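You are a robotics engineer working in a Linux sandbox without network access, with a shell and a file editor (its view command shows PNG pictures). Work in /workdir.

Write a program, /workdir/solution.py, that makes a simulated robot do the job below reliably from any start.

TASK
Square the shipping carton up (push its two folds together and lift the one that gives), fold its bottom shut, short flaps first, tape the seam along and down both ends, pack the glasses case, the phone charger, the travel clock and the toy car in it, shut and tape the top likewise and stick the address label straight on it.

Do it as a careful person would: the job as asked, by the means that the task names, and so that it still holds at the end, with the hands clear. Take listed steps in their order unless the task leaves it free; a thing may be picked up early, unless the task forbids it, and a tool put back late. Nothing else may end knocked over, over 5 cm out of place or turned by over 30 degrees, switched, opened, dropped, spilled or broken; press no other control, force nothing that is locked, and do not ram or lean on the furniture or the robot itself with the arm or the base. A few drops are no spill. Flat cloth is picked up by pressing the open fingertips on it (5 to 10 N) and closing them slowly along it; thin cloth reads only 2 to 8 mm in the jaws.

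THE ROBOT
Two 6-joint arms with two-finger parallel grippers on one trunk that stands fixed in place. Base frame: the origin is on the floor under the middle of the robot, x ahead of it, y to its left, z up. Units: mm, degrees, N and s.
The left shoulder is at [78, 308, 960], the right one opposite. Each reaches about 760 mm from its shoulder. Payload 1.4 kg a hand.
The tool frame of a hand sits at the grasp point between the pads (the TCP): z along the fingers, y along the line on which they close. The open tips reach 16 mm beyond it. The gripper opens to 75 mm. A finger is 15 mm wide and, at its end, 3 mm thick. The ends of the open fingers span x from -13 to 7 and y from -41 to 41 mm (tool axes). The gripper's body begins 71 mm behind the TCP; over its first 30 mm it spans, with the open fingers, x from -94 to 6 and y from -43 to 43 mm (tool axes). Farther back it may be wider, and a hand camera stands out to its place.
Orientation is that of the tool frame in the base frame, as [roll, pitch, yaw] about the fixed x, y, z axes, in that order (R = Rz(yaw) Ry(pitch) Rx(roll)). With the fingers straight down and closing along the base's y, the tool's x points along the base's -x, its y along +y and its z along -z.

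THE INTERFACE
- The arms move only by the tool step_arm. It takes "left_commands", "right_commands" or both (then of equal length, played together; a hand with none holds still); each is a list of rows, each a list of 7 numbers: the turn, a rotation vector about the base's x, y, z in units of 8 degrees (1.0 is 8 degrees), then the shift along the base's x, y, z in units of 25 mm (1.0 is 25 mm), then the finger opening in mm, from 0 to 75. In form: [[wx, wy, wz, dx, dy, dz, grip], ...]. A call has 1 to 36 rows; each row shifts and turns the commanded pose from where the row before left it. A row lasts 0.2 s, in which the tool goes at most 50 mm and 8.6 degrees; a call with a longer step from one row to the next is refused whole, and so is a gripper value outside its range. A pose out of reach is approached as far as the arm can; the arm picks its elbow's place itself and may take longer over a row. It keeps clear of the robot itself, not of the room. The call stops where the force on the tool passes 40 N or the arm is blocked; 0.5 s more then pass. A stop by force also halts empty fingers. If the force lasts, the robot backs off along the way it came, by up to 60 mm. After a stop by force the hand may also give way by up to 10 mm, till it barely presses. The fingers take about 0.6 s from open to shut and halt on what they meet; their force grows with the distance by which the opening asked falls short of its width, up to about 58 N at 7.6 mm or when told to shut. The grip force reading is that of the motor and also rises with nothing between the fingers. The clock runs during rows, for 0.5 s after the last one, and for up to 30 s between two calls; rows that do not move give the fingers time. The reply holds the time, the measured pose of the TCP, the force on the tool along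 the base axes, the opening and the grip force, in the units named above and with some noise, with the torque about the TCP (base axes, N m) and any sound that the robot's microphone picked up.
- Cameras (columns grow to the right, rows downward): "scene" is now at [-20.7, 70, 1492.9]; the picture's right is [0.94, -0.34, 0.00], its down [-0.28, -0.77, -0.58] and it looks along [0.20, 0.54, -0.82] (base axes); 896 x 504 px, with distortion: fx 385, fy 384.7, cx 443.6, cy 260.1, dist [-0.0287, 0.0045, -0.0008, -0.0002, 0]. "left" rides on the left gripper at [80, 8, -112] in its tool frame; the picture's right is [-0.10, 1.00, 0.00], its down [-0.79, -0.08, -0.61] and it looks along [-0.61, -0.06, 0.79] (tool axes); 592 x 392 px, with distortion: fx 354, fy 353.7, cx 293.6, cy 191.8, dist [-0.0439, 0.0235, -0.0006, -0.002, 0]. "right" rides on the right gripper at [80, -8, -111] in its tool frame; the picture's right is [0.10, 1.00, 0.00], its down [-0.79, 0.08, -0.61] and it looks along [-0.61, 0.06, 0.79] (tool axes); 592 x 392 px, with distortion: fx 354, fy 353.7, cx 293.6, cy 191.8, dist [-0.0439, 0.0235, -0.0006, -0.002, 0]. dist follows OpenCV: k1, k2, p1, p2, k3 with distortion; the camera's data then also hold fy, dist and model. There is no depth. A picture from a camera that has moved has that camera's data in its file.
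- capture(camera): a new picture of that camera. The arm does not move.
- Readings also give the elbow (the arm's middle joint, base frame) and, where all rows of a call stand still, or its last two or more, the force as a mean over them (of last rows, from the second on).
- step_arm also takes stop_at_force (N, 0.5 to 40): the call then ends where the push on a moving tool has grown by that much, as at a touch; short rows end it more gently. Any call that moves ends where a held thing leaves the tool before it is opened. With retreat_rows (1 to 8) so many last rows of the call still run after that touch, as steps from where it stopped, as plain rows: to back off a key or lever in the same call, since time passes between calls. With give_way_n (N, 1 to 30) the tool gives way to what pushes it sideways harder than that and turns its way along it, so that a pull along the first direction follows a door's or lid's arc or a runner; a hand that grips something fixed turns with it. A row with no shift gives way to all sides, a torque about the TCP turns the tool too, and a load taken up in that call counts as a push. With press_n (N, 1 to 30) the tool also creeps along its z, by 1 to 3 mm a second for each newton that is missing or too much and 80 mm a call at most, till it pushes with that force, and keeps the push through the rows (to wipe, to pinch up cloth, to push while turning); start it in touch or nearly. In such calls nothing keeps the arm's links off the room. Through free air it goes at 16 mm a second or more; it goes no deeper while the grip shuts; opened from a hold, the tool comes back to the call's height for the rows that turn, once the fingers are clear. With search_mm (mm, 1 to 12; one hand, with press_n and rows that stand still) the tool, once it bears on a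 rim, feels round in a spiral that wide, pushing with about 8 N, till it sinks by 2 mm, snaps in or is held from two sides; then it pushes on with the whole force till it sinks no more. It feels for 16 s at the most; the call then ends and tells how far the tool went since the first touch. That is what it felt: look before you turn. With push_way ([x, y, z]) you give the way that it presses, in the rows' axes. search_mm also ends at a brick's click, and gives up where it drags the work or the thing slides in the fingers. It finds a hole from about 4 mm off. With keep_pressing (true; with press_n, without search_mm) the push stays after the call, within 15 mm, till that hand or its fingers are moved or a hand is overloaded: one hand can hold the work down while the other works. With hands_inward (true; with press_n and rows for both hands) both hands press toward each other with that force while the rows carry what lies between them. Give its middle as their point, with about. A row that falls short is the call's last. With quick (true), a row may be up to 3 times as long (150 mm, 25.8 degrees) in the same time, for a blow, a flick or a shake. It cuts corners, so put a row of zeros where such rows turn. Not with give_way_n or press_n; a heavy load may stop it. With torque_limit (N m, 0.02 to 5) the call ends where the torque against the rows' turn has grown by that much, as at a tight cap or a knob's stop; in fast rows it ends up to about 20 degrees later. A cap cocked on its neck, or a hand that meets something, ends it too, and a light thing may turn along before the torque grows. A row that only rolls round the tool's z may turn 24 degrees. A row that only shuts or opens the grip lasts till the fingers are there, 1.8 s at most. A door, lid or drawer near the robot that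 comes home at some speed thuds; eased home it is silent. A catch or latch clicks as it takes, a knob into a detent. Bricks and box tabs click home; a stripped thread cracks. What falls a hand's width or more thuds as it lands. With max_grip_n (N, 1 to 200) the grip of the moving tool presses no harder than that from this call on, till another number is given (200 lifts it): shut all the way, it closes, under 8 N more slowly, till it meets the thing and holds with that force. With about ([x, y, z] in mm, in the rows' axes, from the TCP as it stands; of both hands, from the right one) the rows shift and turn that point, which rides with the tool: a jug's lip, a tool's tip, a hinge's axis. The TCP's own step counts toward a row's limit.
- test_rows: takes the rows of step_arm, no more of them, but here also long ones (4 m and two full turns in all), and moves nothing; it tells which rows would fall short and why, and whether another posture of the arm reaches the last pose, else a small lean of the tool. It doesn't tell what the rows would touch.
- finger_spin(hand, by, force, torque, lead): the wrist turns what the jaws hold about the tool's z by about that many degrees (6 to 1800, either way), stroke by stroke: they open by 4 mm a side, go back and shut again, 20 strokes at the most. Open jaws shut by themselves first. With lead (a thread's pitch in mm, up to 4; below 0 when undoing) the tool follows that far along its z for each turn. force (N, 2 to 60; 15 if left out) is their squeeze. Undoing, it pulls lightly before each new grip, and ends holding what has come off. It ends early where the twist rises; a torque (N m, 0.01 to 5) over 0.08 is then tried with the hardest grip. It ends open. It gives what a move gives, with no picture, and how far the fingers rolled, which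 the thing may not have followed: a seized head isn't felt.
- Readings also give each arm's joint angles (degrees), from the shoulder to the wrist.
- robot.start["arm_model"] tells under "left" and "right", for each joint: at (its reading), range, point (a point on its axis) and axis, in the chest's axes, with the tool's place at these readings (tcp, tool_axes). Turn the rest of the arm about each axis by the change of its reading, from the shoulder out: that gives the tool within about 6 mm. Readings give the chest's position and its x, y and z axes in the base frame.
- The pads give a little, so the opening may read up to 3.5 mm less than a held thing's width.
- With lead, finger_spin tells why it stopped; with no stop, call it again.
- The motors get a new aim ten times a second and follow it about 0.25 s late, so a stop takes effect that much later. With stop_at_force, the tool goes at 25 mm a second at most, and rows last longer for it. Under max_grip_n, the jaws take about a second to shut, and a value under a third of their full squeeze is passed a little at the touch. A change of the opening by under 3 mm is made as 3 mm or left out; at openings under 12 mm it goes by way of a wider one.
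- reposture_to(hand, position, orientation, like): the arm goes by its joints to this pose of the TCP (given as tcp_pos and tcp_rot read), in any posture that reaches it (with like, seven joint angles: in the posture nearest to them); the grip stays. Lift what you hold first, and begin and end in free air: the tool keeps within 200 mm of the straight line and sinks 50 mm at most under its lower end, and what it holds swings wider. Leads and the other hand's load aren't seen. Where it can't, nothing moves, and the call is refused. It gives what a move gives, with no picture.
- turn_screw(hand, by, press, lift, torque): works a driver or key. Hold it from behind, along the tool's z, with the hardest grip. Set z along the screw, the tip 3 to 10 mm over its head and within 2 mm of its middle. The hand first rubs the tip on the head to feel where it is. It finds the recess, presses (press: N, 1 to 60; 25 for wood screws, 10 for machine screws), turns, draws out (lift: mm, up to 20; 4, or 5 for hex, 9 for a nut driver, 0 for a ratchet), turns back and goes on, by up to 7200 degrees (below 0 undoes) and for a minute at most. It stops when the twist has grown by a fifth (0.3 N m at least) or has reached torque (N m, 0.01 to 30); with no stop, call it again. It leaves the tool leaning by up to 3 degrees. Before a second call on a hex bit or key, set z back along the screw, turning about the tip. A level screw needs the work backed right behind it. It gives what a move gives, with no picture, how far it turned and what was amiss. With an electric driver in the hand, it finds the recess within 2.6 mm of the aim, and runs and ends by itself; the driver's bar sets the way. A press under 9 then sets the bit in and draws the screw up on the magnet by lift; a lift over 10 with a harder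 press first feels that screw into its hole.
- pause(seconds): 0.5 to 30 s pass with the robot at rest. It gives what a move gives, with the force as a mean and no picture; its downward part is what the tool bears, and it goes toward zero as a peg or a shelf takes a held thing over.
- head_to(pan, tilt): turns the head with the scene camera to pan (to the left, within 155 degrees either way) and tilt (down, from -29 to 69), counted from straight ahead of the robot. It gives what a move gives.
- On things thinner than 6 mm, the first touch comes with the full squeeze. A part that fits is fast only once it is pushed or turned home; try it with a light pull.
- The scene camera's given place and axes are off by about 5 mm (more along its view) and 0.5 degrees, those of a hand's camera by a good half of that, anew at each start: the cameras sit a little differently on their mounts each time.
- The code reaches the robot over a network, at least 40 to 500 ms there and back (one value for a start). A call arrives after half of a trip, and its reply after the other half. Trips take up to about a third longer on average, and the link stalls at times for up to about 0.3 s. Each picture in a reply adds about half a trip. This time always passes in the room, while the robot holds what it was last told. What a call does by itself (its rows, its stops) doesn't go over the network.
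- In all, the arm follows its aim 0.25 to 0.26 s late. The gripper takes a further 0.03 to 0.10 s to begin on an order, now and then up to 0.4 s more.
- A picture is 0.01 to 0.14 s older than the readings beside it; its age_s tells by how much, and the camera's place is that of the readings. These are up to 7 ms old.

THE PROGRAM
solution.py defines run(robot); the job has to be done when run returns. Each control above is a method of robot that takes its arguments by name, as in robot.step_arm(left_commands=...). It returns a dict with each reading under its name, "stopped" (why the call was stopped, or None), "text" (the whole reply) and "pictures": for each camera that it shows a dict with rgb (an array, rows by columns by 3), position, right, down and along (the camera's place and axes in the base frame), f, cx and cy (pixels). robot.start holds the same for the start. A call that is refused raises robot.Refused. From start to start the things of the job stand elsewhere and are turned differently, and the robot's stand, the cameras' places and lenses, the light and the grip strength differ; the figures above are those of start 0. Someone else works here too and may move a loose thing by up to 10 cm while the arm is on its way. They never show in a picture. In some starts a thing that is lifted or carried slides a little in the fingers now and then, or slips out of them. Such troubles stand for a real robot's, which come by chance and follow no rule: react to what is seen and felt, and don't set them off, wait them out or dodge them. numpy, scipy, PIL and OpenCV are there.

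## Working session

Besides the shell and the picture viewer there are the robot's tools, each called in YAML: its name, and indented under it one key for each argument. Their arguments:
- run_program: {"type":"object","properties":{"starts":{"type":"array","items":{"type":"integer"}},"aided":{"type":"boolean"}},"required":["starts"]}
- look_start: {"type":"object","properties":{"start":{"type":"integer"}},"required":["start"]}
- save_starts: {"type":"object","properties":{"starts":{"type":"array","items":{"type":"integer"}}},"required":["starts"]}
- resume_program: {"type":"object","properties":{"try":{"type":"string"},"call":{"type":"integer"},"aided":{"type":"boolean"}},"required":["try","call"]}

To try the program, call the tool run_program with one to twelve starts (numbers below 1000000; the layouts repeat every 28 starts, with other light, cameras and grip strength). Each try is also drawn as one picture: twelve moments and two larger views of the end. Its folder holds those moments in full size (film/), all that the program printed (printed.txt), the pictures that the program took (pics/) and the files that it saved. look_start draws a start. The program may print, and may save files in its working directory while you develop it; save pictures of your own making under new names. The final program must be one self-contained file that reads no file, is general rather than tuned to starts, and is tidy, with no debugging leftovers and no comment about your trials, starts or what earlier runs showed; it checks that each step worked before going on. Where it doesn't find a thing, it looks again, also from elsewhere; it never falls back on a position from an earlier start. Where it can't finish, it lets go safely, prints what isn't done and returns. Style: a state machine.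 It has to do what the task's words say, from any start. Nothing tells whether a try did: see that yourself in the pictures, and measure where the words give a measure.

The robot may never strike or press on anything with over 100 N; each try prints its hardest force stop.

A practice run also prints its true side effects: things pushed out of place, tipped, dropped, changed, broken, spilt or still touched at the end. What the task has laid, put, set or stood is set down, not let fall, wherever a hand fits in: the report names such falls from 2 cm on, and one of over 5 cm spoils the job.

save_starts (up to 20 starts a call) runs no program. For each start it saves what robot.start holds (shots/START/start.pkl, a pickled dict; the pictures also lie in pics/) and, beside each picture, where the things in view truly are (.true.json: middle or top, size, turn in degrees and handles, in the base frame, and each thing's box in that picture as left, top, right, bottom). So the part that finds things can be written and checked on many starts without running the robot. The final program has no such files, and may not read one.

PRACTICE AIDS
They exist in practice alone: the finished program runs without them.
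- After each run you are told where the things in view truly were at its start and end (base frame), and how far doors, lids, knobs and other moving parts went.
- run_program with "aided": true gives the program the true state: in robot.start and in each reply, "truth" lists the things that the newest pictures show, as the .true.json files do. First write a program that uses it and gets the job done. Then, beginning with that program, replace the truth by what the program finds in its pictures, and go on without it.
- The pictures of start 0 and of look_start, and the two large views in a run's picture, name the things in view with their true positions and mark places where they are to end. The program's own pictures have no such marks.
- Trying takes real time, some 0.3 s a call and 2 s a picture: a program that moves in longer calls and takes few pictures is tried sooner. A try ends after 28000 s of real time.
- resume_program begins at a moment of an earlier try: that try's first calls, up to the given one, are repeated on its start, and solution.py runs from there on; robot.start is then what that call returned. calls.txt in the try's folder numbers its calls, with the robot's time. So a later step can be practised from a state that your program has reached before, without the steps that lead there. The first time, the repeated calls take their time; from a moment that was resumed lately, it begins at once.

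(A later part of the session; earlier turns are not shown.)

```bash
cd /workdir && cat src/a_maths.py src/b_arms.py src/c_plan.py
```

```text
"""Erect, tape, pack, close and label a shipping carton with two soft arms.

The file has five parts: geometry, the arms, sight, the things of the job, and the
state machine that does the job. Units are mm, degrees and N, in the base frame.
"""
import copy
import itertools
import math
import re
from contextlib import suppress
from dataclasses import dataclass, field, replace
from functools import cached_property, partial

import cv2
import numpy as np
from scipy.spatial.transform import Rotation

HANDS = ('left', 'right')
SIDE = {'left': 1.0, 'right': -1.0}
OTHER = {'left': 'right', 'right': 'left'}
X, Y, Z = np.eye(3)
NONE = np.zeros(3)
TABLE_TOP = 740.0


class Setback(Exception):
    """A step did not work out; it may be tried again."""


# ---------------------------------------------------------------- geometry

def vec(*values):
    return np.array(values, float)


def norm(v):
    return np.linalg.norm(v, axis=-1)


def unit(v):
    return v / norm(v)[..., None]


def dot(a, b):
    return (a * b).sum(axis=-1)


def cross(a, b):
    return a[..., [1, 2, 0]] * b[..., [2, 0, 1]] - a[..., [2, 0, 1]] * b[..., [1, 2, 0]]


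def sin(angle):
    return np.sin(np.radians(angle))


def cos(angle):
    return np.cos(np.radians(angle))


def atan2(y, x):
    return np.degrees(np.arctan2(y, x))


def wrap(angle, period=360.0):
    return (angle + period / 2) % period - period / 2


def heading(angle):
    return X * cos(angle) + Y * sin(angle)


def bearing(v):
    return atan2(v[1], v[0])


def from_rotvec(w):
    return cv2.Rodrigues(np.radians(w))[0] if w.ndim == 1 else Rotation.from_rotvec(np.radians(w)).as_matrix()


def rotvec(R):
    return np.degrees(Rotation.from_matrix(R).as_rotvec())


def rot(axis, angle):
    return from_rotvec(unit(axis) * angle)


def axes(z, x):
    """The frame whose z is given and whose x comes nearest to the given one."""
    z, x = np.broadcast_arrays(unit(z), x)
    y = unit(cross(z, x))
    return np.stack([cross(y, z), y, z], axis=-1)


def times(R, v):
    return (R @ v[..., None])[..., 0]


def leaning(toward, lean):
    """Downward, but for a lean toward a level direction."""
    return toward * sin(lean) - Z * cos(lean)


def wrench_of(force, lever):
    return np.concatenate(np.broadcast_arrays(force, cross(lever, force)), axis=-1)


class Blocks:
    """Cuboids, each given by its middle, its axes and half of its sizes."""

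    def __init__(self, *blocks):
        self.centre = np.array([block[0] for block in blocks], float).reshape(-1, 3)
        self.R = np.array([block[1] for block in blocks], float).reshape(-1, 3, 3)
        self.half = np.array([block[2] for block in blocks], float).reshape(-1, 3)

    def __add__(self, other):
        blocks = copy.copy(self)
        blocks.centre, blocks.R, blocks.half = (np.concatenate(pair) for pair in (
            (self.centre, other.centre), (self.R, other.R), (self.half, other.half)))
        return blocks

    def placed(self, origin, R):
        blocks = copy.copy(self)
        blocks.centre, blocks.R = origin + self.centre @ R.T, R @ self.R
        return blocks

    def local(self, points):
        flat = points @ self.R.transpose(1, 0, 2).reshape(3, -1)
        return flat.reshape(points.shape[:-1] + (-1, 3)) - np.einsum('bi,bij->bj', self.centre, self.R)

    def world(self, index, points):
        return self.centre[index] + np.einsum('nij,nj->ni', self.R[index], points)

    def gaps(self, balls):
        """How far each ball (x, y, z, radius) is from the nearest block."""
        points = np.ascontiguousarray(balls[..., :3].reshape(-1, 3).T, np.float32)
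        local = self.R.transpose(0, 2, 1).astype(np.float32) @ points
        local -= np.einsum('bi,bij->bj', self.centre, self.R)[..., None].astype(np.float32)
        beyond = np.maximum(abs(local) - self.half[..., None].astype(np.float32), 0)
        return np.sqrt((beyond ** 2).sum(axis=1).min(axis=0, initial=1e6)).reshape(balls.shape[:-1]) - balls[..., 3]

    def depths(self, origin, rays):
        """How far each ray goes till it meets a block."""
        start = self.local(origin)
        speed = self.local(origin + rays) - start + 1e-9
        near = ((-np.sign(speed) * self.half - start) / speed).max(axis=-1)
        far = ((np.sign(speed) * self.half - start) / speed).min(axis=-1)
        return np.where((near < far) & (near > 0), near, 1e5).min(axis=-1, initial=1e5)

    def edge_points(self, spacing):
        """Points along all edges: the block of each, and its place and direction in that block's axes."""
        index, points, along = [], [], []
        for b, half in enumerate(self.half):
            for axis, signs in itertools.product(range(3), itertools.product((-1, 1), repeat=2)):
                count = round(2 * half[axis] / spacing)
                for k in range(count):
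                    points.append(half * (signs[:axis] + ((2 * k + 1) / count - 1,) + signs[axis:]))
                index += [b] * count
                along += [axis] * count
        return np.array(index), np.array(points), np.eye(3)[along]

    def balls(self, spacing=30.0):
        """Tiny balls along the edges, to test these blocks against others."""
        points = self.world(*self.edge_points(spacing)[:2])
        return np.c_[points, np.zeros(len(points))]


def upright(centre, size, yaw=0.0):
    return centre, rot(Z, yaw), vec(*size) / 2


def rounded(centre, size, less):
    """A cuboid with blunt edges, as three that are each smaller along two axes."""
    return Blocks(*(upright(centre, size - less * (1 - axis)) for axis in (X, Y, Z)))


def carried(balls, p, R):
    """Balls given in a tool's axes, with the tool at one pose or many."""
    centres = p[..., None, :] + balls[:, :3] @ np.swapaxes(R, -1, -2)
    return np.concatenate([centres, np.broadcast_to(balls[:, 3:], centres.shape[:-1] + (1,))], axis=-1)


def gaps_between(a, b):
    """For each ball of a, its distance from the nearest of b."""
    p, q = a[..., :3], b[..., :3]
    square = dot(p, p)[..., :, None] + dot(q, q)[..., None, :] - 2 * p @ np.swapaxes(q, -1, -2)
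    return (np.sqrt(abs(square)) - b[..., None, :, 3]).min(axis=-1) - a[..., 3]
# ---------------------------------------------------------------- the arms

UPPER, FORE, FORE_SKEW, WRIST, HAND, CRANK, HUB = 264.0, 252.2, 13.76, 73.9, 166.5, 44.0, 20.0
Q_LOW = vec(-148, -88, 19, -88, 2, -118)
Q_HIGH = vec(173, 118, 175, 88, 178, 118)
STIFFNESS = vec(80, 80, 80, 10, 10, 10)          # N m per radian
SLACK = vec(0.2, 0.7, 0.45, 0.3, 0.4, 0.33)      # friction holds each joint back by so much
LASH = vec(0.17, 0.05, 0, 0.03, 0.05, 0)         # each link trails its motor by so much
TIP = vec(0, 0, 16)
PARKED = vec(-5, -30, 80, 50, 90, 0)

FINGER_BALLS = np.array([(2, 2, 11, 5), (-1, 3, 2, 7), (-4, 5, -10, 10), (-7, 7, -28, 13), (-28, 7, -30, 13),
                         (-10, 10, -54, 16), (-45, 10, -48, 16), (-80, 10, -58, 17)], float)
HAND_BALLS = np.array([(x, y, -88, 19) for x in (-12, -44, -76) for y in (-26, 0, 26)]
                      + [(-44, 0, -125, 32), (-44, 0, -170, 36), (80, 0, -112, 20), (45, 0, -118, 11),
                         (18, 0, -122, 11)], float)
TRUNK = Blocks(upright((35, 0, 826), (260, 864, 62)), upright((-10, 0, 1200), (90, 90, 700)),
               *(upright((60, 300 * side, 900), (100, 100, 100)) for side in SIDE.values()))
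TABLE = Blocks(upright((500, 0, TABLE_TOP - 100), (3000, 3000, 200)))


class Chain:
    """An arm's kinematics, with the faults of its joints' zeros and of its footing."""

    def __init__(self, hand, faults=(0,) * 11):
        faults = np.array(faults, float)
        self.side = SIDE[hand]
        self.zero = faults[:6]
        self.foot = vec(60, 300 * self.side, 960) + faults[6:9]
        self.tilt = from_rotvec(vec(*faults[9:], 0))

    def joints(self, p, R):
        """The joint angles for tool poses; out of reach, the elbow's angle runs on below its range."""
        z, x = R[..., 2] @ self.tilt, R[..., 0] @ self.tilt
        c = (p - self.foot) @ self.tilt - HAND * z - CRANK * x
        radial = unit(c * (1, 1, 0))
        aside = np.degrees(np.arcsin(np.clip(dot(z, cross(Z, radial)), -1, 1)))
        pitch = atan2(dot(z, radial), z[..., 2]) % 360
        under = cos(pitch)[..., None] * radial - sin(pitch)[..., None] * Z
        roll = atan2(dot(cross(under, x), z), dot(under, x))
        out, up = dot(c, radial) - HUB - WRIST * sin(pitch), c[..., 2] - WRIST * cos(pitch)
        span = np.hypot(out, up)
        bend = np.degrees(np.arccos(np.clip((span ** 2 - UPPER ** 2 - FORE ** 2) / (2 * UPPER * FORE), -1, 1)))
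        shoulder = atan2(out, up) - atan2(FORE * sin(bend), UPPER + FORE * cos(bend))
        elbow = bend + FORE_SKEW
        return np.stack([-self.side * atan2(c[..., 1], c[..., 0]), shoulder,
                         elbow - np.maximum(0, span - UPPER - FORE), pitch - shoulder - elbow,
                         90 + self.side * aside, -self.side * roll], axis=-1) - self.zero

    def links(self, q):
        """Shoulder, elbow, wrist and the wrist's centre, the way its motor stands out, and the tool's pose."""
        swing, shoulder, elbow, wrist, aside, roll = np.moveaxis(q + self.zero, -1, 0)[..., None]
        ahead, left, up = self.tilt.T
        radial = cos(swing) * ahead - self.side * sin(swing) * left
        across = cross(up, radial)
        pitch, aside, roll = shoulder + elbow + wrist, self.side * (aside - 90), -self.side * roll
        points = [self.foot + HUB * radial]
        for length, angle in ((UPPER, shoulder), (FORE, shoulder + elbow - FORE_SKEW), (WRIST, pitch)):
            points.append(points[-1] + length * (sin(angle) * radial + cos(angle) * up))
        under = cos(pitch) * radial - sin(pitch) * up
        z = cos(aside) * (sin(pitch) * radial + cos(pitch) * up) + sin(aside) * across
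        x = cos(roll) * under + sin(roll) * cross(z, under)
        return (*points, -under, points[-1] + HAND * z + CRANK * x, np.stack([x, cross(z, x), z], axis=-1))

    def pose(self, q):
        return self.links(q)[-2:]

    def jacobian(self, q):
        """Shift (mm) and turn (rad) of the tool for a radian of each joint."""
        p, R = self.pose(q[..., None, :] + np.vstack([np.zeros(6), np.degrees(np.eye(6) * 1e-4)]))
        turn = R[..., 1:, :, :] @ np.swapaxes(R[..., :1, :, :], -1, -2)
        return np.concatenate([p[..., 1:, :] - p[..., :1, :], turn[..., [2, 0, 1], [1, 2, 0]]], axis=-1) / 1e-4

    def balls(self, q, grip):
        """The arm as balls (x, y, z, radius), from the fingertips back."""
        shoulder, elbow, wrist, centre, out, p, R = self.links(q)
        finger = FINGER_BALLS + vec(0, grip / 2, 0, 0)
        fingers = np.stack([finger, finger * (1, -1, 1, 1)], axis=1).reshape(-1, 4)
        rest = [(centre + 65 * out, 36), (wrist + 45 * out + 0.27 * (centre - wrist), 30)]
        rest += [(wrist + (elbow - wrist) * s, 42) for s in (0, 0.25, 0.5, 0.75, 1)]
        rest += [(elbow + (shoulder - elbow) * s, 42) for s in (0.25, 0.5)]
        rest = np.stack([np.insert(point, 3, radius, axis=-1) for point, radius in rest], axis=-2)
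        return np.concatenate([carried(np.vstack([fingers, HAND_BALLS]), p, R), rest], axis=-2)


@dataclass
class Aim:
    """Where a point of the tool is to be, and with what force it is to push there; near is what it works on."""
    point: np.ndarray
    R: np.ndarray
    at: np.ndarray = field(default_factory=NONE.copy)
    push: np.ndarray = field(default_factory=NONE.copy)
    grip: float = None
    near: Blocks = field(default_factory=Blocks)

    @property
    def tcp(self):
        return self.point - times(self.R, self.at)

    @property
    def wrench(self):
        return wrench_of(self.push, times(self.R, self.at))

    def by(self, shift=NONE, **changes):
        return replace(self, point=self.point + shift, **changes)


@dataclass
class Load:
    """What a hand carries, in the tool's axes; the thing as it lay, and the aims above and at that place."""
    weight: float = 0.0
    centre: np.ndarray = field(default_factory=NONE.copy)
    balls: np.ndarray = field(default_factory=lambda: np.zeros((0, 4)))
    thing: object = None
    way_back: tuple = ()

    def wrench(self, R):
        return wrench_of(Z * self.weight, R @ self.centre)


class Arm:
    """One arm's state, and the rows that bring its soft joints to an aim."""

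    def __init__(self, hand, reply):
        self.hand = hand
        self.nominal = self.chain = Chain(hand)
        self.lag = np.zeros(6)
        self.load = Load()
        self.read(reply)
        self.grip = min(75, round(self.width))
        self.forget()

    def read(self, reply):
        R = Rotation.from_euler('xyz', reply[self.hand + '_tcp_rot'], degrees=True).as_matrix()
        self.reading = (vec(*reply[self.hand + '_tcp_pos']), R)
        self.q = self.nominal.joints(*self.reading) - self.lag
        self.force = vec(*reply[self.hand + '_force'])
        self.width = reply[self.hand + '_width']

    def here(self, at=NONE):
        p, R = self.chain.pose(self.q)
        return Aim(p + R @ at, R, at)

    def joints(self, aim):
        return self.chain.joints(aim.tcp, aim.R)

    def posture(self, q):
        return Aim(*self.chain.pose(q))

    def balls(self, q, grip=None, load=None):
        balls, load = self.chain.balls(q, max(self.width, self.grip) if grip is None else grip), load or self.load
        if len(load.balls):
            balls = np.concatenate([balls, carried(load.balls, *self.chain.pose(q))], axis=-2)
        return balls

    def forget(self):
        """After a stop the robot commands the pose that the tool has got to."""
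        self.aim = self.here()
        self.way = np.zeros(6)
        self.bias = np.zeros(6)
        self.command = self.nominal.pose(self.q + self.lag + self.give(self.q, self.load.wrench(self.aim.R)))

    def give(self, q, wrench):
        """How far the joints yield when the tool exerts a wrench."""
        if not wrench.any():
            return np.zeros(6)
        return np.degrees(times(self.chain.jacobian(q), wrench) / 1000 / STIFFNESS)

    def rows_needed(self, aim, step, turn):
        return max(norm(aim.tcp - self.aim.tcp) / step, norm(rotvec(aim.R @ self.aim.R.T)) / turn,
                   norm(aim.push - self.aim.push) / 2.5, 1 if aim.grip is None else 1 + abs(aim.grip - self.grip) // 7)

    def rows_to(self, aim, count):
        old, old_grip, rows = self.aim, self.grip, []
        begin, swing = old.tcp + old.R @ aim.at, rotvec(aim.R @ old.R.T)
        last = self.joints(old)
        for s in np.arange(1, count + 1) / count:
            R = from_rotvec(swing * s) @ old.R
            q = self.chain.joints(begin + (aim.point - begin) * s - R @ aim.at, R)
            self.way = np.clip(self.way + (q - last) / 0.15, -1, 1)
            self.lag = np.clip(self.lag + q - last, -LASH, LASH)
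            if aim.grip is not None:
                self.grip = old_grip + (aim.grip - old_grip) * s
            wrench = old.wrench + (aim.wrench - old.wrench) * s
< truncated lines 372-402 >
...ck(self):
        """By how much the push falls short, to judge by how far the tool has stayed behind."""
        way = self.aim.push / max(norm(self.aim.push), 1e-9)
        return np.clip(-dot(self.miss(), way) / 7, -1.5, 1.5)

    def is_there(self, tolerance):
        return max(norm(self.miss()), norm(rotvec(self.aim.R @ self.here().R.T))) < tolerance


def joint_room(q):
    """By how much the joint nearest to its end stays clear of it."""
    return np.minimum(q - Q_LOW, Q_HIGH - q).min(axis=-1)


def joint_line(a, b, step):
    return np.linspace(a, b, max(2, math.ceil(abs(b - a).max() / step) + 1))


def find_route(start, goal, is_free, clearance):
    """Postures between which straight moves of the joints are free; two trees grow till they meet."""
    rng = np.random.default_rng(0)
    trees = [[[start]], [[goal]]]
    for tree, reach in itertools.product(trees, (5, 8, 12, 16)):
        around = np.clip(tree[-1][-1] + reach * unit(rng.normal(size=(150, 6))), Q_LOW + 1, Q_HIGH - 1)
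        clearest = around[np.argsort(np.exp(-clearance(around) / 12).sum(axis=1))[:20]]
        tree += itertools.islice((tree[-1] + [q] for q in clearest if is_free(tree[-1][-1], q)), 1)
    for k in range(500):
        grown, other = trees[k % 2], trees[1 - k % 2]
        target = rng.dirichlet((0.6, 0.6, 0.6)) @ [start, goal, PARKED] + rng.normal(0, 5 + k / 15, 6)
        target = np.clip(target, Q_LOW + 3, Q_HIGH - 3)
        branch = min(grown, key=lambda path: norm(path[-1] - target))
        target = branch[-1] + (target - branch[-1]) * min(1, rng.uniform(8, 50) / norm(target - branch[-1]))
        if not is_free(branch[-1], target):
            continue
        grown.append(branch + [target])
        partner = min(other, key=lambda path: norm(path[-1] - target))
        if is_free(target, partner[-1]):
            path = (grown[-1] + partner[::-1])[::1 if k % 2 == 0 else -1]
            route, reached = [start], 0
            while reached < len(path) - 1:
                reached = next((j for j in range(len(path) - 1, reached + 1, -1)
                                if is_free(path[reached], path[j])), reached + 1)
                route.append(path[reached])
            return route
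    return None


class Body:
    """Both arms."""

    def __init__(self, robot):
        self.robot = robot
        self.arms = {hand: Arm(hand, robot.start) for hand in HANDS}
        self.left, self.right = self.arms.values()
        self.heard = ''

    def take(self, reply):
        for arm in self.arms.values():
            arm.read(reply)
        self.heard += ' '.join(line for line in reply['text'].split('\n') if 'heard' in line)
        return reply

    def move(self, left=None, right=None, step=30.0, turn=6.0, rest=0, **options):
        """Lead the hands through their aims, in time with each other; tell why the robot stopped, if it did."""
        paths = {self.arms[hand]: [path] if isinstance(path, Aim) else list(path)
                 for hand, path in zip(HANDS, (left, right)) if path}
        rows = {arm: [] for arm in paths}
        for k in range(max(map(len, paths.values()))):
            aims = {arm: path[min(k, len(path) - 1)] for arm, path in paths.items()}
            count = math.ceil(max(arm.rows_needed(aim, step, turn) for arm, aim in aims.items()))
            for arm, aim in aims.items():
                rows[arm] += arm.rows_to(aim, count)
        for arm in rows:
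            rows[arm] += [arm.row_to(*arm.command)] * rest
        for k in range(0, len(rows[arm]), 36):
            stopped = self.send({arm: rows[arm][k:] for arm in rows}, options)
            if stopped:
                return stopped
        return None

    def send(self, rows, options):
        """Run as many rows as one call takes. A stop resets both commands, a row out of reach only its own hand's."""
        reply = self.take(self.robot.step_arm(**{arm.hand + '_commands': rows[arm][:36] for arm in rows}, **options))
        short = dict(re.findall(r'(left|right) hand out of reach[^:]*: row (\d+)', reply['text']))
        for hand, arm in self.arms.items():
            if reply['stopped'] or hand in short:
                arm.forget()
            elif short:
                arm.take_back(rows.get(arm, [])[min(map(int, short.values())):])
        return reply['stopped'] or short and 'out of reach'

    def go(self, **move):
        """A move that must not be stopped."""
        stopped = self.move(**move)
        if stopped:
            raise Setback(f'the arm was stopped ({stopped})')

    def settle(self, *hands, tolerance=1.2):
        """Bring hands that are in free air exactly to their aims."""
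        for _ in range(4):
            astray = [self.arms[hand] for hand in hands if not self.arms[hand].is_there(tolerance)]
            if not astray:
                return
            for arm in astray:
                arm.correct()
            self.go(**{arm.hand: arm.aim for arm in astray})

    def reach(self, tolerance=1.2, step=30.0, **paths):
        self.go(step=step, **paths)
        self.settle(*paths, tolerance=tolerance)

    def insist(self, **paths):
        """Lead hands against something that yields; each pushes the harder, the more it stays behind."""
        more = dict.fromkeys(paths, 0.0)
        for aims in zip(*paths.values()):
            for _ in range(4):
                self.go(step=7, turn=4, **{hand: aim.by(push=aim.push * (1 + more[hand] / max(norm(aim.push), 3)))
                                           for hand, aim in zip(paths, aims)})
                lacks = {hand: self.arms[hand].lack() for hand in paths}
                more = {hand: np.clip(more[hand] + lacks[hand], -2, 7) * bool(lacks[hand]) for hand in paths}
                if max(lacks.values()) < 1.2:
                    break

    def feel(self, way, **aims):
        """Press lightly on a surface at each aim; tell by how much it lies off the aim."""
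        self.go(step=5, **{hand: aim.by(way * 2, push=way * 4) for hand, aim in aims.items()})
        return {hand: way * dot(self.arms[hand].here(aim.at).point - aim.point, way) for hand, aim in aims.items()}

    def set_grip(self, force=200, **openings):
        for hand, opening in openings.items():
            self.arms[hand].grip = opening
        self.move(rest=2, max_grip_n=force, **{hand: self.arms[hand].aim for hand in openings})

    def set_down(self, hand):
        """Lower what a hand holds till it rests on something, and let go."""
        arm = self.arms[hand]
        height = TABLE.gaps(arm.balls(arm.q)).min()
        self.move(step=5, stop_at_force=8, **{hand: arm.here().by(Z * -height)})
        arm.load = Load()
        self.set_grip(**{hand: 75})

    def clearance(self, obstacles, **postures):
        """For each ball of the arms at these postures, its distance from the obstacles and from the other arm."""
        balls = {hand: arm.balls(postures.get(hand, arm.q)) for hand, arm in self.arms.items()}
        return np.concatenate([np.minimum((obstacles + TABLE).gaps(balls[hand]),
                                          gaps_between(balls[hand], balls[OTHER[hand]])) for hand in postures], axis=-1)

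    def route(self, obstacles, margin, **goals):
        """A free way for one hand, or a straight and free one for both, as their postures; None if there is none."""
        starts = {hand: self.arms[hand].joints(self.arms[hand].aim) for hand in goals}
        ends = {hand: self.arms[hand].joints(goal) for hand, goal in goals.items()}
        start, end = (np.concatenate(list(postures.values())) for postures in (starts, ends))
        at_start, at_end = self.clearance(obstacles, **starts), self.clearance(obstacles, **ends)

        def clearance(postures):
            return self.clearance(obstacles, **dict(zip(goals, np.hsplit(postures, len(goals)))))

        def is_free(a, b):
            line = joint_line(a, b, 2.0)
            wanted = np.minimum(at_start + 0.5 * norm(line - start)[:, None], at_end + 0.5 * norm(line - end)[:, None])
            return bool((clearance(line) > np.minimum(wanted - 3, margin)).all())

        if is_free(start, end):
            return [start, end]
        return find_route(start, end, is_free, clearance) if len(goals) == 1 else None

    def follow(self, route, **goals):
        line = np.vstack([joint_line(a, b, 0.3) for a, b in zip(route, route[1:])])
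        lines = dict(zip(goals, np.hsplit(line, len(goals))))
        poses = [self.arms[hand].chain.pose(lines[hand]) for hand in goals]
        rows = np.max([np.maximum(norm(np.diff(p, axis=0)) / 40, norm(rotvec(R[1:] @ R[:-1].transpose(0, 2, 1))) / 7.2)
                       for p, R in poses], axis=0).cumsum()
        marks = np.searchsorted(rows, np.arange(0.5, rows[-1] - 0.3))
        self.go(step=48, turn=8.4, **{hand: [*map(self.arms[hand].posture, lines[hand][marks]), goal.by(grip=None)]
                                      for hand, goal in goals.items()})

    def travel(self, obstacles, **goals):
        """Take hands to their goals through free air: together if the straight way is free, else one by one."""
        def gap_to_other(hand):
            arm, other = self.arms[hand], self.arms[OTHER[hand]]
            return gaps_between(arm.balls(arm.joints(goals[hand])), other.balls(other.q)).min()

        singles = [{hand: goals[hand]} for hand in sorted(goals, key=gap_to_other)[::-1] if gap_to_other(hand) > 0]
        for margin, movers in itertools.product((22, 8, 0), [goals] * (len(goals) - 1) + singles):
            route = self.route(obstacles, margin, **movers)
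            if route:
                self.follow(route, **movers)
                for hand in goals.keys() - movers.keys():
                    self.travel(obstacles, **{hand: goals[hand]})
                return
        raise Setback('the arm has no free way')

    def back_off(self, obstacles):
        """End all pushing, and draw each hand that is near something straight away from it."""
        for hand, arm in self.arms.items():
            here = arm.here()
            now = self.clearance(obstacles, **{hand: arm.q})
            ways = np.vstack([Z, -here.R[:, 2], unit(np.random.default_rng(0).normal(size=(80, 3)))])
            shifts = ways[:, None] * np.arange(6, 61, 6)[:, None] * (now.min() < 25)
            q = arm.joints(here.by(shifts))
            gaps = self.clearance(obstacles, **{hand: q})
            nearer = np.minimum(gaps - np.minimum(now, 15), 0).min(axis=(1, 2))
            merit = np.minimum(gaps[:, -1], 40).mean(axis=1) + 2 * nearer + 5 * np.minimum(joint_room(q[:, -1]), 0)
            self.move(step=10, **{hand: [here, here.by(shifts[merit.argmax(), -1])]})
# ---------------------------------------------------------------- planning

AMPLE, ENOUGH, SCANT = 25.0, 12.0, 6.0           # room: more is no better, it is not worth making more, it barely does
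# How much nearer than the forearm each ball may come to the work: the fingertips touch it.
LEEWAY = np.r_[np.repeat((99, 99, 22, 17, 15, 14, 14, 14), 2), [12] * (len(HAND_BALLS) + 2), [0] * 7]
GUARDED = [25, 26, 27, 30, 31, 32]               # the balls of wrist and camera


class Ways:
    """The paths that a hand may take: a function of some numbers, and the lowest, best and highest of each."""

    def __init__(self, path, *ranges, load=None, fuss=16, room=AMPLE):
        self.path, self.load, self.fuss, self.room = path, load, fuss, np.clip(room, -AMPLE, AMPLE)
        self.low, self.best, self.high = np.array(ranges, float).T

    def draw(self, rng, about, spread):
        reach, count = (self.high - self.low) * spread, min(6 ** len(about), 300)
        low, high = np.maximum(self.low, about - reach), np.minimum(self.high, about + reach)
        return np.vstack([about, rng.uniform(low, high, (count, len(about)))])

    def oddness(self, numbers):
        return self.fuss * (((numbers - self.best) / (self.high - self.low + 1e-9)) ** 2).sum(axis=1)


@dataclass
class Choice:
    """One of a hand's ways, and the room that it leaves to joint limits, obstacles and the other arm."""
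    ways: Ways
    numbers: np.ndarray
    room: float = -1e3
    merit: float = -1e3
    balls: np.ndarray = None

    @property
    def aims(self):
        return self.ways.path(*self.numbers)


def choose(arm, ways, numbers, obstacles, other):
    """The best of some ways, given the other arm's balls at each aim of its path."""
    aims, load = ways.path(*numbers.T[..., None]), ways.load or arm.load
    q = np.stack([np.broadcast_to(arm.joints(aim), (len(numbers), 6)) for aim in aims], axis=1)
    room = np.minimum((q - Q_LOW) * (3, 3, 0.9, 3, 3, 3), (Q_HIGH - q) * 3).min(axis=(1, 2), initial=ways.room)
    if room.max() < -AMPLE:
        return Choice(ways, numbers[room.argmax()], room.max(), room.max())
    kept = np.argsort(-np.minimum(room + AMPLE * (np.arange(len(room)) == 0), 12), kind='stable')[:50]
    wrenches = [np.broadcast_to(aim.wrench + load.wrench(aim.R), (len(numbers), 6)) for aim in aims]
    numbers, q, room = numbers[kept], q[kept], room[kept]
    balls = np.stack([arm.balls(q[:, k], aim.grip, load) for k, aim in enumerate(aims)], axis=1)
    # The robot keeps itself clear of where it is told to be, which under a push is not where it is.
    told = arm.nominal.balls(q + arm.give(q, np.stack(wrenches, axis=1)[kept]), 0)[..., GUARDED, :]
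    gaps = [(aim.near + TABLE).gaps(balls[:, k, :len(LEEWAY)]) + LEEWAY for k, aim in enumerate(aims)]
    gaps += [obstacles.gaps(balls) + 5 * (balls[..., 3] < 18), TRUNK.gaps(told)]
    balls = np.concatenate([balls, told], axis=-2)
    if other is not None:
        gaps.append(gaps_between(balls, other) - 8)
    room = np.min([room, *(gap.reshape(len(room), -1).min(axis=1) for gap in gaps)], axis=0)
    merit = room - ways.oddness(numbers)
    best = merit.argmax()
    return Choice(ways, numbers[best], room[best], merit[best], balls[best])


def plan(body, obstacles, ways, rounds=10):
    """A choice for each hand that has ways; the hands choose in turn, ever nearer to their last choice.

    Of a list of such ways the best is taken.
    """
    if isinstance(ways, list):
        return max((plan(body, obstacles, one, rounds) for one in ways), key=partial(least, measure='merit'))
    rng = np.random.default_rng(0)
    chosen = {hand: Choice(ways[hand], ways[hand].best) for hand in ways}
    for spread, hand in itertools.product((1, 0.5, 0.2, 1, 0.5, 0.3, 0.2, 0.15, 0.1, 0.06)[:rounds], ways):
        idle = body.arms[OTHER[hand]]
        other = chosen[idle.hand].balls if idle.hand in ways else idle.balls(idle.q)
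        numbers = ways[hand].draw(rng, chosen[hand].numbers, spread)
        chosen[hand] = choose(body.arms[hand], ways[hand], numbers, obstacles, other)
        if chosen[hand].balls is None:
            return {hand: chosen[hand]}
    return chosen


def least(chosen, measure='room'):
    return min(getattr(choice, measure) for choice in chosen.values())
```

```bash
cd /workdir && cat src/f_moves.py
```

```text
# ---------------------------------------------------------------- how the hands may do each step
# Each function here gives, for one or both hands, the ways among which the planner chooses.

CAMERA_AT = vec(80, 0, -112)                     # in the tool's axes
CLEAR_SIGHT = unit(vec(-0.38, 0, 0.92))          # where a hand camera looks past the fingers
GENTLE = 20.0                                    # the grip on the goods
PIN = Z * -13                                    # the push that holds the flat carton down
SQUEEZE = 11.0                                   # with which the hands carry the carton between them
# The stages of a way along which the carton is taken: the share of the way, and the lift.
STAGES = (0, 0), (0, 10), (0.25, 10), (0.5, 10), (0.75, 10), (1, 10), (1, 0)
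# The leading fingertip's way in creasing a short flap: inside the hinge, below it, and the jaws' opening.
DEEP_CREASE = (42, 25, 60), (32, 42, 40), (27, 44, 30)
SHALLOW_CREASE = (44, 18, 66), (42, 28, 58), (40, 33, 52)
# The push that a long flap takes at each angle.
LONG_FOLD = (0, 2), (12, 5.5), (23, 7), (34, 7), (46, 7), (60, 7), (75, 7), (90, 8)


def dragging(carton, goal):
    """Both hands press on the flat carton and slide it."""
    clear = 30 + WIDTH * sin(carton.corner)

    def path(side, apart, across, lean, toward, roll):
        R = axes(leaning(heading(toward), lean), heading(toward + roll))
        spot = X * -side * apart + Y * across + Z * 11
        begin, end = (at.centre + times(at.R, spot) for at in (carton, goal))
        pull = 3 * (end - begin) / (norm(end - begin)[..., None] + 10)
        return [Aim(point, rot(Z, at.yaw - carton.yaw) @ R, TIP, push, 0)
                for at, point, push in ((carton, begin + Z * clear, NONE), (carton, begin, Z * -6), (goal, end, pull - Z * 6),
                                        (goal, end, Z * -2), (goal, end + Z * clear, NONE))]

    return {hand: Ways(partial(path, SIDE[hand]), (80, 120, 150), (-35, 0, 35), (0, 0, 40), (-70, 0, 70),
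                       (90, 180, 270)) for hand in HANDS}


def pin(carton, depth, aside, lean=28.0, twist=0.0):
    """Shut fingertips on the strip of the flat carton's lower layer that shows in front of the short flap."""
    u, v, _ = carton.R.T
    z = leaning(v, lean) + u * sin(aside)
    return Aim(carton.flap(3).point(0, FLAP - depth, -BOARD / 2, 15), rot(z, twist) @ axes(z, -u), TIP, grip=0)


def on_fold(carton, corner, force, lean, aside, last_lean, last_aside, twist):
    """An open hand's lower fingertip behind the right fold, when the walls have opened so far."""
    u, v, _ = carton.R.T
    foot = carton.point((LENGTH - WIDTH * cos(carton.corner)) / 2, -28, 2)
    out = (WIDTH - 3) * cos(corner) + max(0, corner - 60) * 0.25
    up = WIDTH * sin(corner) - min(corner / 4, 13)
    share = np.clip((corner - 40) / 95, 0, 1)
    z = leaning(-u, lean + (last_lean - lean) * share) + v * sin(aside + (last_aside - aside) * share)
    return Aim(foot + u * out + Z * up, rot(z, twist * share) @ axes(z, -v), TIP - Y * 38,
               force * (Z * cos(corner) / 4 - u), 75)


def squaring(carton, table, obstacles):
    """The left hand holds the lower layer down, the right pushes its fold toward the other and lifts it."""
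    opened = {corner: carton.opened(corner).blocks for corner in (22, 50, 90, 122)}

    def left(aside, lean, twist):
        deep = pin(carton, lean / 4, aside, lean, twist).by(push=PIN)
        return [pin(carton, -16, aside), pin(carton, 5, aside).by(near=opened[22], push=PIN),
                pin(carton, 0, aside, lean, twist), *(deep.by(near=opened[corner]) for corner in (50, 90, 122)), deep]

    def right(*stance):
        fold = {corner: on_fold(carton, corner, 3, *stance) for corner in (0, *opened, 150)}
        return [fold[0].by(carton.R[:, 0] * 16), fold[22], fold[0],
                *(fold[corner].by(near=opened[corner]) for corner in (50, 90, 122)), fold[150]]

    spots = np.array([left(0, 0, 0)[0].point, right(0, 0, 0, 0, 0)[0].point])
    room = min(inside_edge(table, spots) + 3, obstacles.gaps(opened[122].balls()).min() + 6)
    return {'left': Ways(left, (-10, 0, 35), (32, 46, 55), (-25, 0, 25), room=room),
            'right': Ways(right, (18, 25, 40), (-10, 0, 35), (20, 35, 75), (-25, 0, 45), (-40, 0, 40), fuss=8)}


def carrying(carton, goal, left, from_above):
    """The jaws stand astride two edges, and the outer pads hold the stiff carton by two opposite walls.

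    In a quarter turn the hands go along for the first half; then the carton pivots between the pads.
    """
    pivot = 45 * (goal.lying != carton.lying)

    def path(side, inward, pitch, face):
        depth = np.clip(75 * sin(inward) * cos(abs(pitch) + pivot / 2) - 14, 20, 42)

        def hold(share, lift, off=0.0):
            held, slope = carton.on_way(goal, share, lift), pitch + pivot * min(0.5, 1.5 - 2 * share)
            wall, away = held.flap(side), -Z if carton.lying else -held.flap(left).along
            away, down, half = (-wall.up, -away, LONG_HINGE) if from_above else (away, -wall.up, wall.length / 2 + SLOT)
            ahead = away * cos(slope) + down * sin(slope)
            R = axes(ahead * cos(inward) + wall.inward * sin(inward), cross(ahead, wall.inward) * np.sign(face))
            middle = (wall.hinge + held.flap(side, -1).hinge) / 2
            return Aim(middle - wall.inward * (BOARD / 2 + off) + away * (depth - half), R, TIP + Y * 37.5 * np.sign(face),
                       wall.inward * (0 if off else SQUEEZE), 75, held.blocks)

        return [hold(0, 0, 30), hold(0, 0, 3), *(hold(*stage) for stage in STAGES), hold(1, -4), hold(1, 0, 3), hold(1, 0, 25)]

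    return {hand: Ways(partial(path, side), (28 + pivot / 3, 45 + pivot / 5, 65), (pivot * 0.7 - 45, 0, 45 - pivot * 0.7), (-1, 0.01, 1))
            for hand, side in zip(HANDS, (left, (left + 2) % 4))}


def means_of_moving(carton, goal):
    """The holds by which the carton can be taken to a goal."""
    if carton.corner < 25:
        return [dragging(carton, goal)]
    if goal.lying and not carton.slack:
        return [carrying(carton, goal, 2, False)]
    if carton.lying:
        return [pinching(carton, goal, **{hand: 1}) for hand in HANDS]
    lefts = [side for side in range(4) if carton.flap(side).inward[1] + goal.flap(side).inward[1] < -0.6]
    pinches = [pinching(carton, goal, left=left, right=(left + 2) % 4)
               for left in lefts if max(carton.upper[left % 2::2]) < 15]
    return pinches + [carrying(carton, goal, left, above) for left in lefts for above in (False, True) if not carton.slack]


def tipping(carton):
    return means_of_moving(carton, carton.tipped())


def pinching(carton, goal, **sides):
    """Each hand pinches the open flap on a side; so they take the carton to its goal."""
    def path(side, along, slant, face, first_bend, last_bend):
        def hold(share, lift, grip=0, back=0.0):
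            held = carton.on_way(goal, share, lift)
            flap, bend = held.flap(side), carton.upper[side] + first_bend + (last_bend - first_bend) * share
            R = axes(flap.along * sin(slant) - flap.radial(bend) * cos(slant), flap.along * np.sign(face))
            return Aim(flap.point(bend, 58 + back, 0, along), R, grip=grip, near=held.blocks if grip else Blocks())

        return [hold(0, 0, 56, 45), hold(0, 0, 56), hold(0, 0), *(hold(*stage) for stage in STAGES),
                hold(1, 0, 40), hold(1, 0, 40, 42)]

    spread, bend = (45, 14) if carton.lying else (85, 5) if 1 in sides.values() else (30, 5)
    return {hand: Ways(partial(path, side), (-spread, 0, spread), (-55, 0, 55), (-1, 0.01, 1), *[(-bend, 0, bend)] * 2)
            for hand, side in sides.items()}


def with_flaps(carton, **angles):
    """The carton with its upper flaps at these angles: short and long, or far and near for one long flap."""
    names = (('short',), ('far', 'long'), ('short',), ('near', 'long'))
    return replace(carton, upper=tuple(next((angles[name] for name in own if name in angles), old)
                                       for own, old in zip(names, carton.upper)))


def leading_tip(flap, into, across, face, near, point, push=NONE, grip=75):
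    """An aim for the inner fingertip of a hand that leans into the carton over a flap's hinge, and closes across it."""
    closing = flap.radial(90 - into)
    z = times(rot(closing, across), flap.radial(180 - into))
    return Aim(point, axes(z, cross(closing * np.sign(face), z)), TIP + Y * np.sign(face) * grip / 2, push, grip, near)


def folding_short(carton):
    """An open hand's leading finger folds a short flap in; astride the wall, the jaws then crease it beyond flat."""
    near = with_flaps(carton, short=170).blocks

    def path(side, *stance):
        flap = carton.flap(side)
        tip = partial(leading_tip, flap, *stance, near)
        crease = SHALLOW_CREASE if side == 0 and any(carton.lower) else DEEP_CREASE
        return [tip(flap.point(0, 61, 28)),
                *(tip(flap.point(angle, 61 - angle / 9, 4), flap.normal(angle) * -min(2 + angle / 6, 5))
                  for angle in range(0, 91, 15)),
                *(tip(flap.point(90, inside, -below), Z * -4, grip) for inside, below, grip in crease),
                tip(flap.point(90, 42, -25), grip=64), tip(flap.point(90, 45, 30)), tip(flap.point(90, -30, 45))]

    return {hand: Ways(partial(path, side), (0, 12, 22), (-50, 0, 50), (-1, 0.01, 1))
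            for hand, side in zip(HANDS, (2, 0))}


def folding_long(carton):
    """Each hand in turn folds a long flap, while the other backs the opposite wall.

    Where the short flap at its end has sprung up, the right hand stands astride the wall and holds that down too.
    """
    sprung = carton.upper[0] < 80
    along = 50.0 * sprung
    shut = with_flaps(carton, short=95, long=90).blocks

    def stages(side, into, across, roll):
        flap = carton.flap(side)
        R = axes(leaning(flap.inward, into) + flap.along * np.tan(np.radians(across)), heading(roll))

        def tip(angle, radius, off, force=0.0):
            return Aim(flap.point(angle, radius, off) + carton.R[:, 0] * along, R, TIP, flap.normal(angle) * -force, 0,
                       shut + Blocks(flap.block(angle)))

        fold = [tip(0, 65, 24), *(tip(angle, 65 - angle / 20, 5, force) for angle, force in LONG_FOLD), tip(60, 60, 8), tip(30, 55, 15)]
        back = [tip(0, -12, 24), *(tip(0, -12, 5, force * cos(angle)) for angle, force in LONG_FOLD)]
        return fold, back + back[:1] * 2

    def left(*stance):
        fold, back = stages(1, *stance)
        return fold[:1] + fold + back[:1] + back

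    def right(into, across, roll, aside, face):
        fold, back = stages(3, into, across, roll)
        if not sprung:
            return back[:1] + back + fold[:1] + fold
        flap = carton.flap(3)
        tip = partial(leading_tip, flap, 6, aside, face, shut + Blocks(flap.block(0)), grip=36)
        above, on = tip(flap.point(90, 20, 92, along + 5)), tip(flap.point(90, 24, 0, along + 5))
        stand = [on.by(flap.inward * 9 + Z * -3, push=aim.push - Z * 3) for aim in back[1:-2]]
        return [above, on, *stand, on, above, above.by(flap.inward * -50), *fold]

    stance = (10, 28, 50), (-45, 0, 45), (0, 180, 360)
    return {'left': Ways(left, *stance), 'right': Ways(right, *stance, (-30, 0, 30), (-1, 0.01, 1))}


# The tape gun in the left hand, whose fingers slant along the handle toward the roller.
GUN_HOLD, GUN_AXES = vec(-55, -17, 29), axes(leaning(X, 42), -X)
GUN_BALLS = np.array([(*vec(35, 8, 29) + 30 * heading(angle), 30) for angle in range(0, 360, 60)]
                     + [(x, y, z, 13) for x, y in ((143, -52), (125, -30), (105, -5)) for z in (13, 45)]
                     + [(x, -17, 29, 17) for x in range(-140, -20, 25)]
                     + [(x, -34 - x / 10, 3, 5) for x in range(-30, 120, 36)], float)
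GUN = Load(5.4, (vec(25, -2, 29) - GUN_HOLD) @ GUN_AXES, carried(GUN_BALLS, -GUN_HOLD @ GUN_AXES, GUN_AXES.T))
ROLLER = (vec(143, -52, 29) - GUN_HOLD) @ GUN_AXES
# The roller's way: along the seam and above it, the handle's lean ahead, and the push ahead and down.
# On the end wall the gun is tilted back till its blade cuts.
STROKE = ((-88, 10, 56, 1.5, 8), (-100, 14, 56, 0, 0), (-132, 12, 56, 0, 0), (-132, -26, 56, 0, 0),
          (-122, -26, 56, -6, 0), (-122, -56, 56, -6, 1), (-124, -58, 45, -7, 0), (-128, -58, 32, -7, 0),
          (-145, -54, 38, 0, 0), (-145, 20, 42, 0, 0))


def on_seam(carton, along, up):
    return carton.frame[0] + carton.R[:, 0] * along + Z * (LONG_HINGE + BOARD / 2 + up)


def fetching(gun):
    """The left hand comes down on the handle of the lying gun."""
    def path(ahead, rise):
        grasp = Aim(gun.point(*GUN_HOLD), gun.R @ GUN_AXES, grip=60)
        return [grasp.by(gun.R[:, 0] * ahead + Z * rise), grasp]

    return {'left': Ways(path, (-20, 0, 60), (45, 60, 70))}


def rolling(carton, along, up, lean, forward, down):
    """The gun with its roller at a place by the seam, on its way toward the robot."""
    ahead, across = -carton.R[:, 0], -carton.R[:, 1]
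    return Aim(on_seam(carton, along, up), axes(across, leaning(-ahead, lean)) @ GUN_AXES, ROLLER,
               ahead * forward - Z * down, 0)


def taping(carton, droop=0.0):
    """The right hand holds the near flap down; the roller shuts the far one and lays tape to the near end and down it."""
    shut = with_flaps(carton, short=90, long=90)
    far, near = shut.flap(1), shut.flap(3)

    def gun(lean):
        landing = [rolling(shut, 15, up, lean, 0, down).by(far.point(max(angle, carton.upper[1]), FLAP) - far.point(90, FLAP))
                   for angle, up, down in ((45, 35, 0), (45, 15, 0), (60, 12, 4), (75, 12, 6), (90, 12, 11))]
        aims = landing[:1] * 4 + landing + [rolling(shut, *stage) for stage in STROKE + STROKE[-1:]]
        return [aim.by(R=aim.R @ rot(Y, -droop), at=rot(Y, droop) @ aim.at) for aim in aims]

    def holder(along, lean, toward, roll):
        R = axes(leaning(heading(carton.yaw + toward), lean), heading(roll))
        aims = [Aim(near.point(angle, 45, off, along), R, TIP, near.normal(angle) * -force, 0,
                    shut.blocks + Blocks(near.block(angle), far.block(45)))
                for angle, off, force in ((45, 25, 0), (48, 5, 1), (62, 5, 3), (76, 5, 6), (90, 3, 14), (90, 25, 0))]
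        return aims[:-1] + aims[-2:-1] * (4 + len(STROKE)) + aims[-1:]

    return {'left': Ways(gun, (40, 48, 58), load=GUN),
            'right': Ways(holder, (0, 60, 92), (0, 10, 55), (30, 90, 200), (90, 200, 330))}


def peering(hand, point, carton):
    """A hand's camera looks down on a point, as steeply as may be."""
    def path(tilt_x, tilt_y, roll, distance):
        R = axes(X * sin(tilt_x) + Y * sin(tilt_y) - Z, heading(roll)) @ axes(CLEAR_SIGHT, X).T
        return [Aim(point, R, CAMERA_AT + CLEAR_SIGHT * distance, grip=75, near=carton.blocks)]

    return {hand: Ways(path, (-30, 0, 30), (-30, 0, 30), (0, 180, 360), (200, 230, 330))}


@dataclass
class Stowage:
    """How a good is packed."""
    place: tuple                                 # in the carton
    turn: float                                  # against the carton
    width: float                                 # in the jaws
    leeway: float                                # how far off its middle they may hold it
    slope: float                                 # how steeply it may come down without toppling


GOODS = {'charger': Stowage((-39, 31), 90, 30, 9, 36), 'car': Stowage((60, 31), 90, 32, 5, 20),
         'case': Stowage((22, -29), 0, 54, 20, 10), 'clock': Stowage((2, 35), 90, 56, 0, 16)}


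def stowed(carton, name):
    return Thing(name, carton.point(*GOODS[name].place, 2 * BOARD - 4), carton.yaw + GOODS[name].turn)


def packing(carton, good, others, packed):
    """The right hand takes a good from among others and stands it in the carton.

    It leans to fit between the flaps, so the good may come down on one edge first.
    """
    stowage, goal = GOODS[good.name], stowed(carton, good.name)
    inside = sum((stowed(carton, name).bulk for name in packed), carton.blocks)
    along, across = heading(-stowage.turn), heading(90 - stowage.turn)
    outline = SHAPES[good.name].balls(10)[:, :3]
    half_length, height = (outline @ along).max(), max(29, outline[:, 2].max() - 14)

    def path(face, ends, lean, tilt, pitch, pick_tilt, off, higher):
        R = axes(leaning(along, lean - pitch), along * face)
        at = times(np.swapaxes(R, -1, -2), -along * off - Z * (height + higher))
        pick = Aim(good.centre + Z * 4, rot(Z, good.yaw + ends) @ R, at)
        pick = Aim(pick.tcp, rot(Z, good.yaw + ends) @ rot(along, pick_tilt) @ R, grip=stowage.width + 18, near=others)
        R = goal.R @ rot(across, -pitch) @ R
        rise = abs(sin(tilt)) * stowage.width / 2 + abs(sin(pitch)) * half_length
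        place = Aim(goal.centre + Z * rise, rot(carton.R[:, 0], tilt) @ R, at, grip=stowage.width + 8, near=inside)
        return [pick.by(Z * 20 - pick.R[..., 2] * 35), pick, place, place.by(Z * 110),
                place.by(Z * 184 - carton.R[:, 1] * max(0, y), R=rot(carton.R[:, 0], 12) @ R)]

    (x, y), slope = stowage.place, stowage.slope
    return [{'right': Ways(partial(path, face, ends), x / 2.2 + vec(-16, 0, 16), y / 3 + vec(-6, 0, 6), (-slope, 0, slope),
                           (-20, 0, 20), vec(-1, x / 60, 1) * stowage.leeway, (-2, 0, 2), fuss=20)}
            for face in (1, -1) for ends in (0, 180)[:1 + (good.name != 'charger')]]


def on_label(label, slant, pitch, face):
    """Fingertips that close from above and below on the label's free end."""
    ahead = heading(label.yaw + 90 + slant)
    R = axes(leaning(ahead, 90 - pitch), cross(ahead, Z) * np.sign(face))
    return Aim(label.point(0, -46, 75) + label.R[:, 0] * 27 * sin(slant), R, Z * 10, grip=30)


def label_on(carton, ends, aside):
    """The label in its place: along the seam, with its free end toward one end of the carton."""
    top = on_seam(carton, -42 * np.sign(ends), 0) + carton.R[:, 1] * aside
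    return Thing('label', top - Z * 75, carton.yaw - 90 * np.sign(ends))


def dab(label, x, y, lean, toward, roll):
    """Shut fingertips that press on a spot of the label."""
    return Aim(label.point(x, y, 75), axes(leaning(heading(toward), lean), heading(roll)), TIP, Z * -8, 0)


def labelling(carton, label):
    """The right hand draws the label off the feeder and brings it to the carton, where the left presses it on."""
    def ways(goal):
        def right(slant, pitch, face):
            hold = on_label(label, slant, pitch, face)
            laid = on_label(goal, slant, pitch + 4, face).by(Z * 7, grip=0, near=carton.blocks)
            return [hold.by(hold.R[..., 2] * vec(-35, -35, 0)), hold, hold.by(label.R[:, 1] * -15 + Z * 100, grip=0),
                    laid.by(Z * 60), laid, laid.by(laid.R[..., 2] * -45, grip=14)]

        def left(*stance):
            press = dab(goal, 0, 18, *stance).by(near=carton.blocks)
            return [press.by(Z * 55, push=NONE)] * 4 + [press] * 2

        return {'right': Ways(right, (-90, 0, 90), (2, 8, 20), (-1, 0.01, 1)),
                'left': Ways(left, (0, 8, 45), (-120, -45, 30), (60, 180, 300))}

    return [ways(label_on(carton, ends, -28 * np.sign(carton.R[0, 1]))) for ends in (1, -1)]


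def smoothing(label):
    """A hand dabs the laid label all over."""
    def path(*stance):
        dabs = [dab(label, x * way, y, *stance)
                for y, way in ((46, 1), (23, -1), (0, 1), (-23, -1), (-46, 1)) for x in (-25, 0, 25)]
        clear = [press.by(Z * 9, push=NONE) for press in dabs]
        return [clear[0].by(Z * 30), *itertools.chain(*zip(clear, dabs, dabs, clear)), clear[-1].by(Z * 30)]

    return [{hand: Ways(path, (0, 0, 20), (-120, 0, 120), (60, 180, 300))} for hand in HANDS]
```

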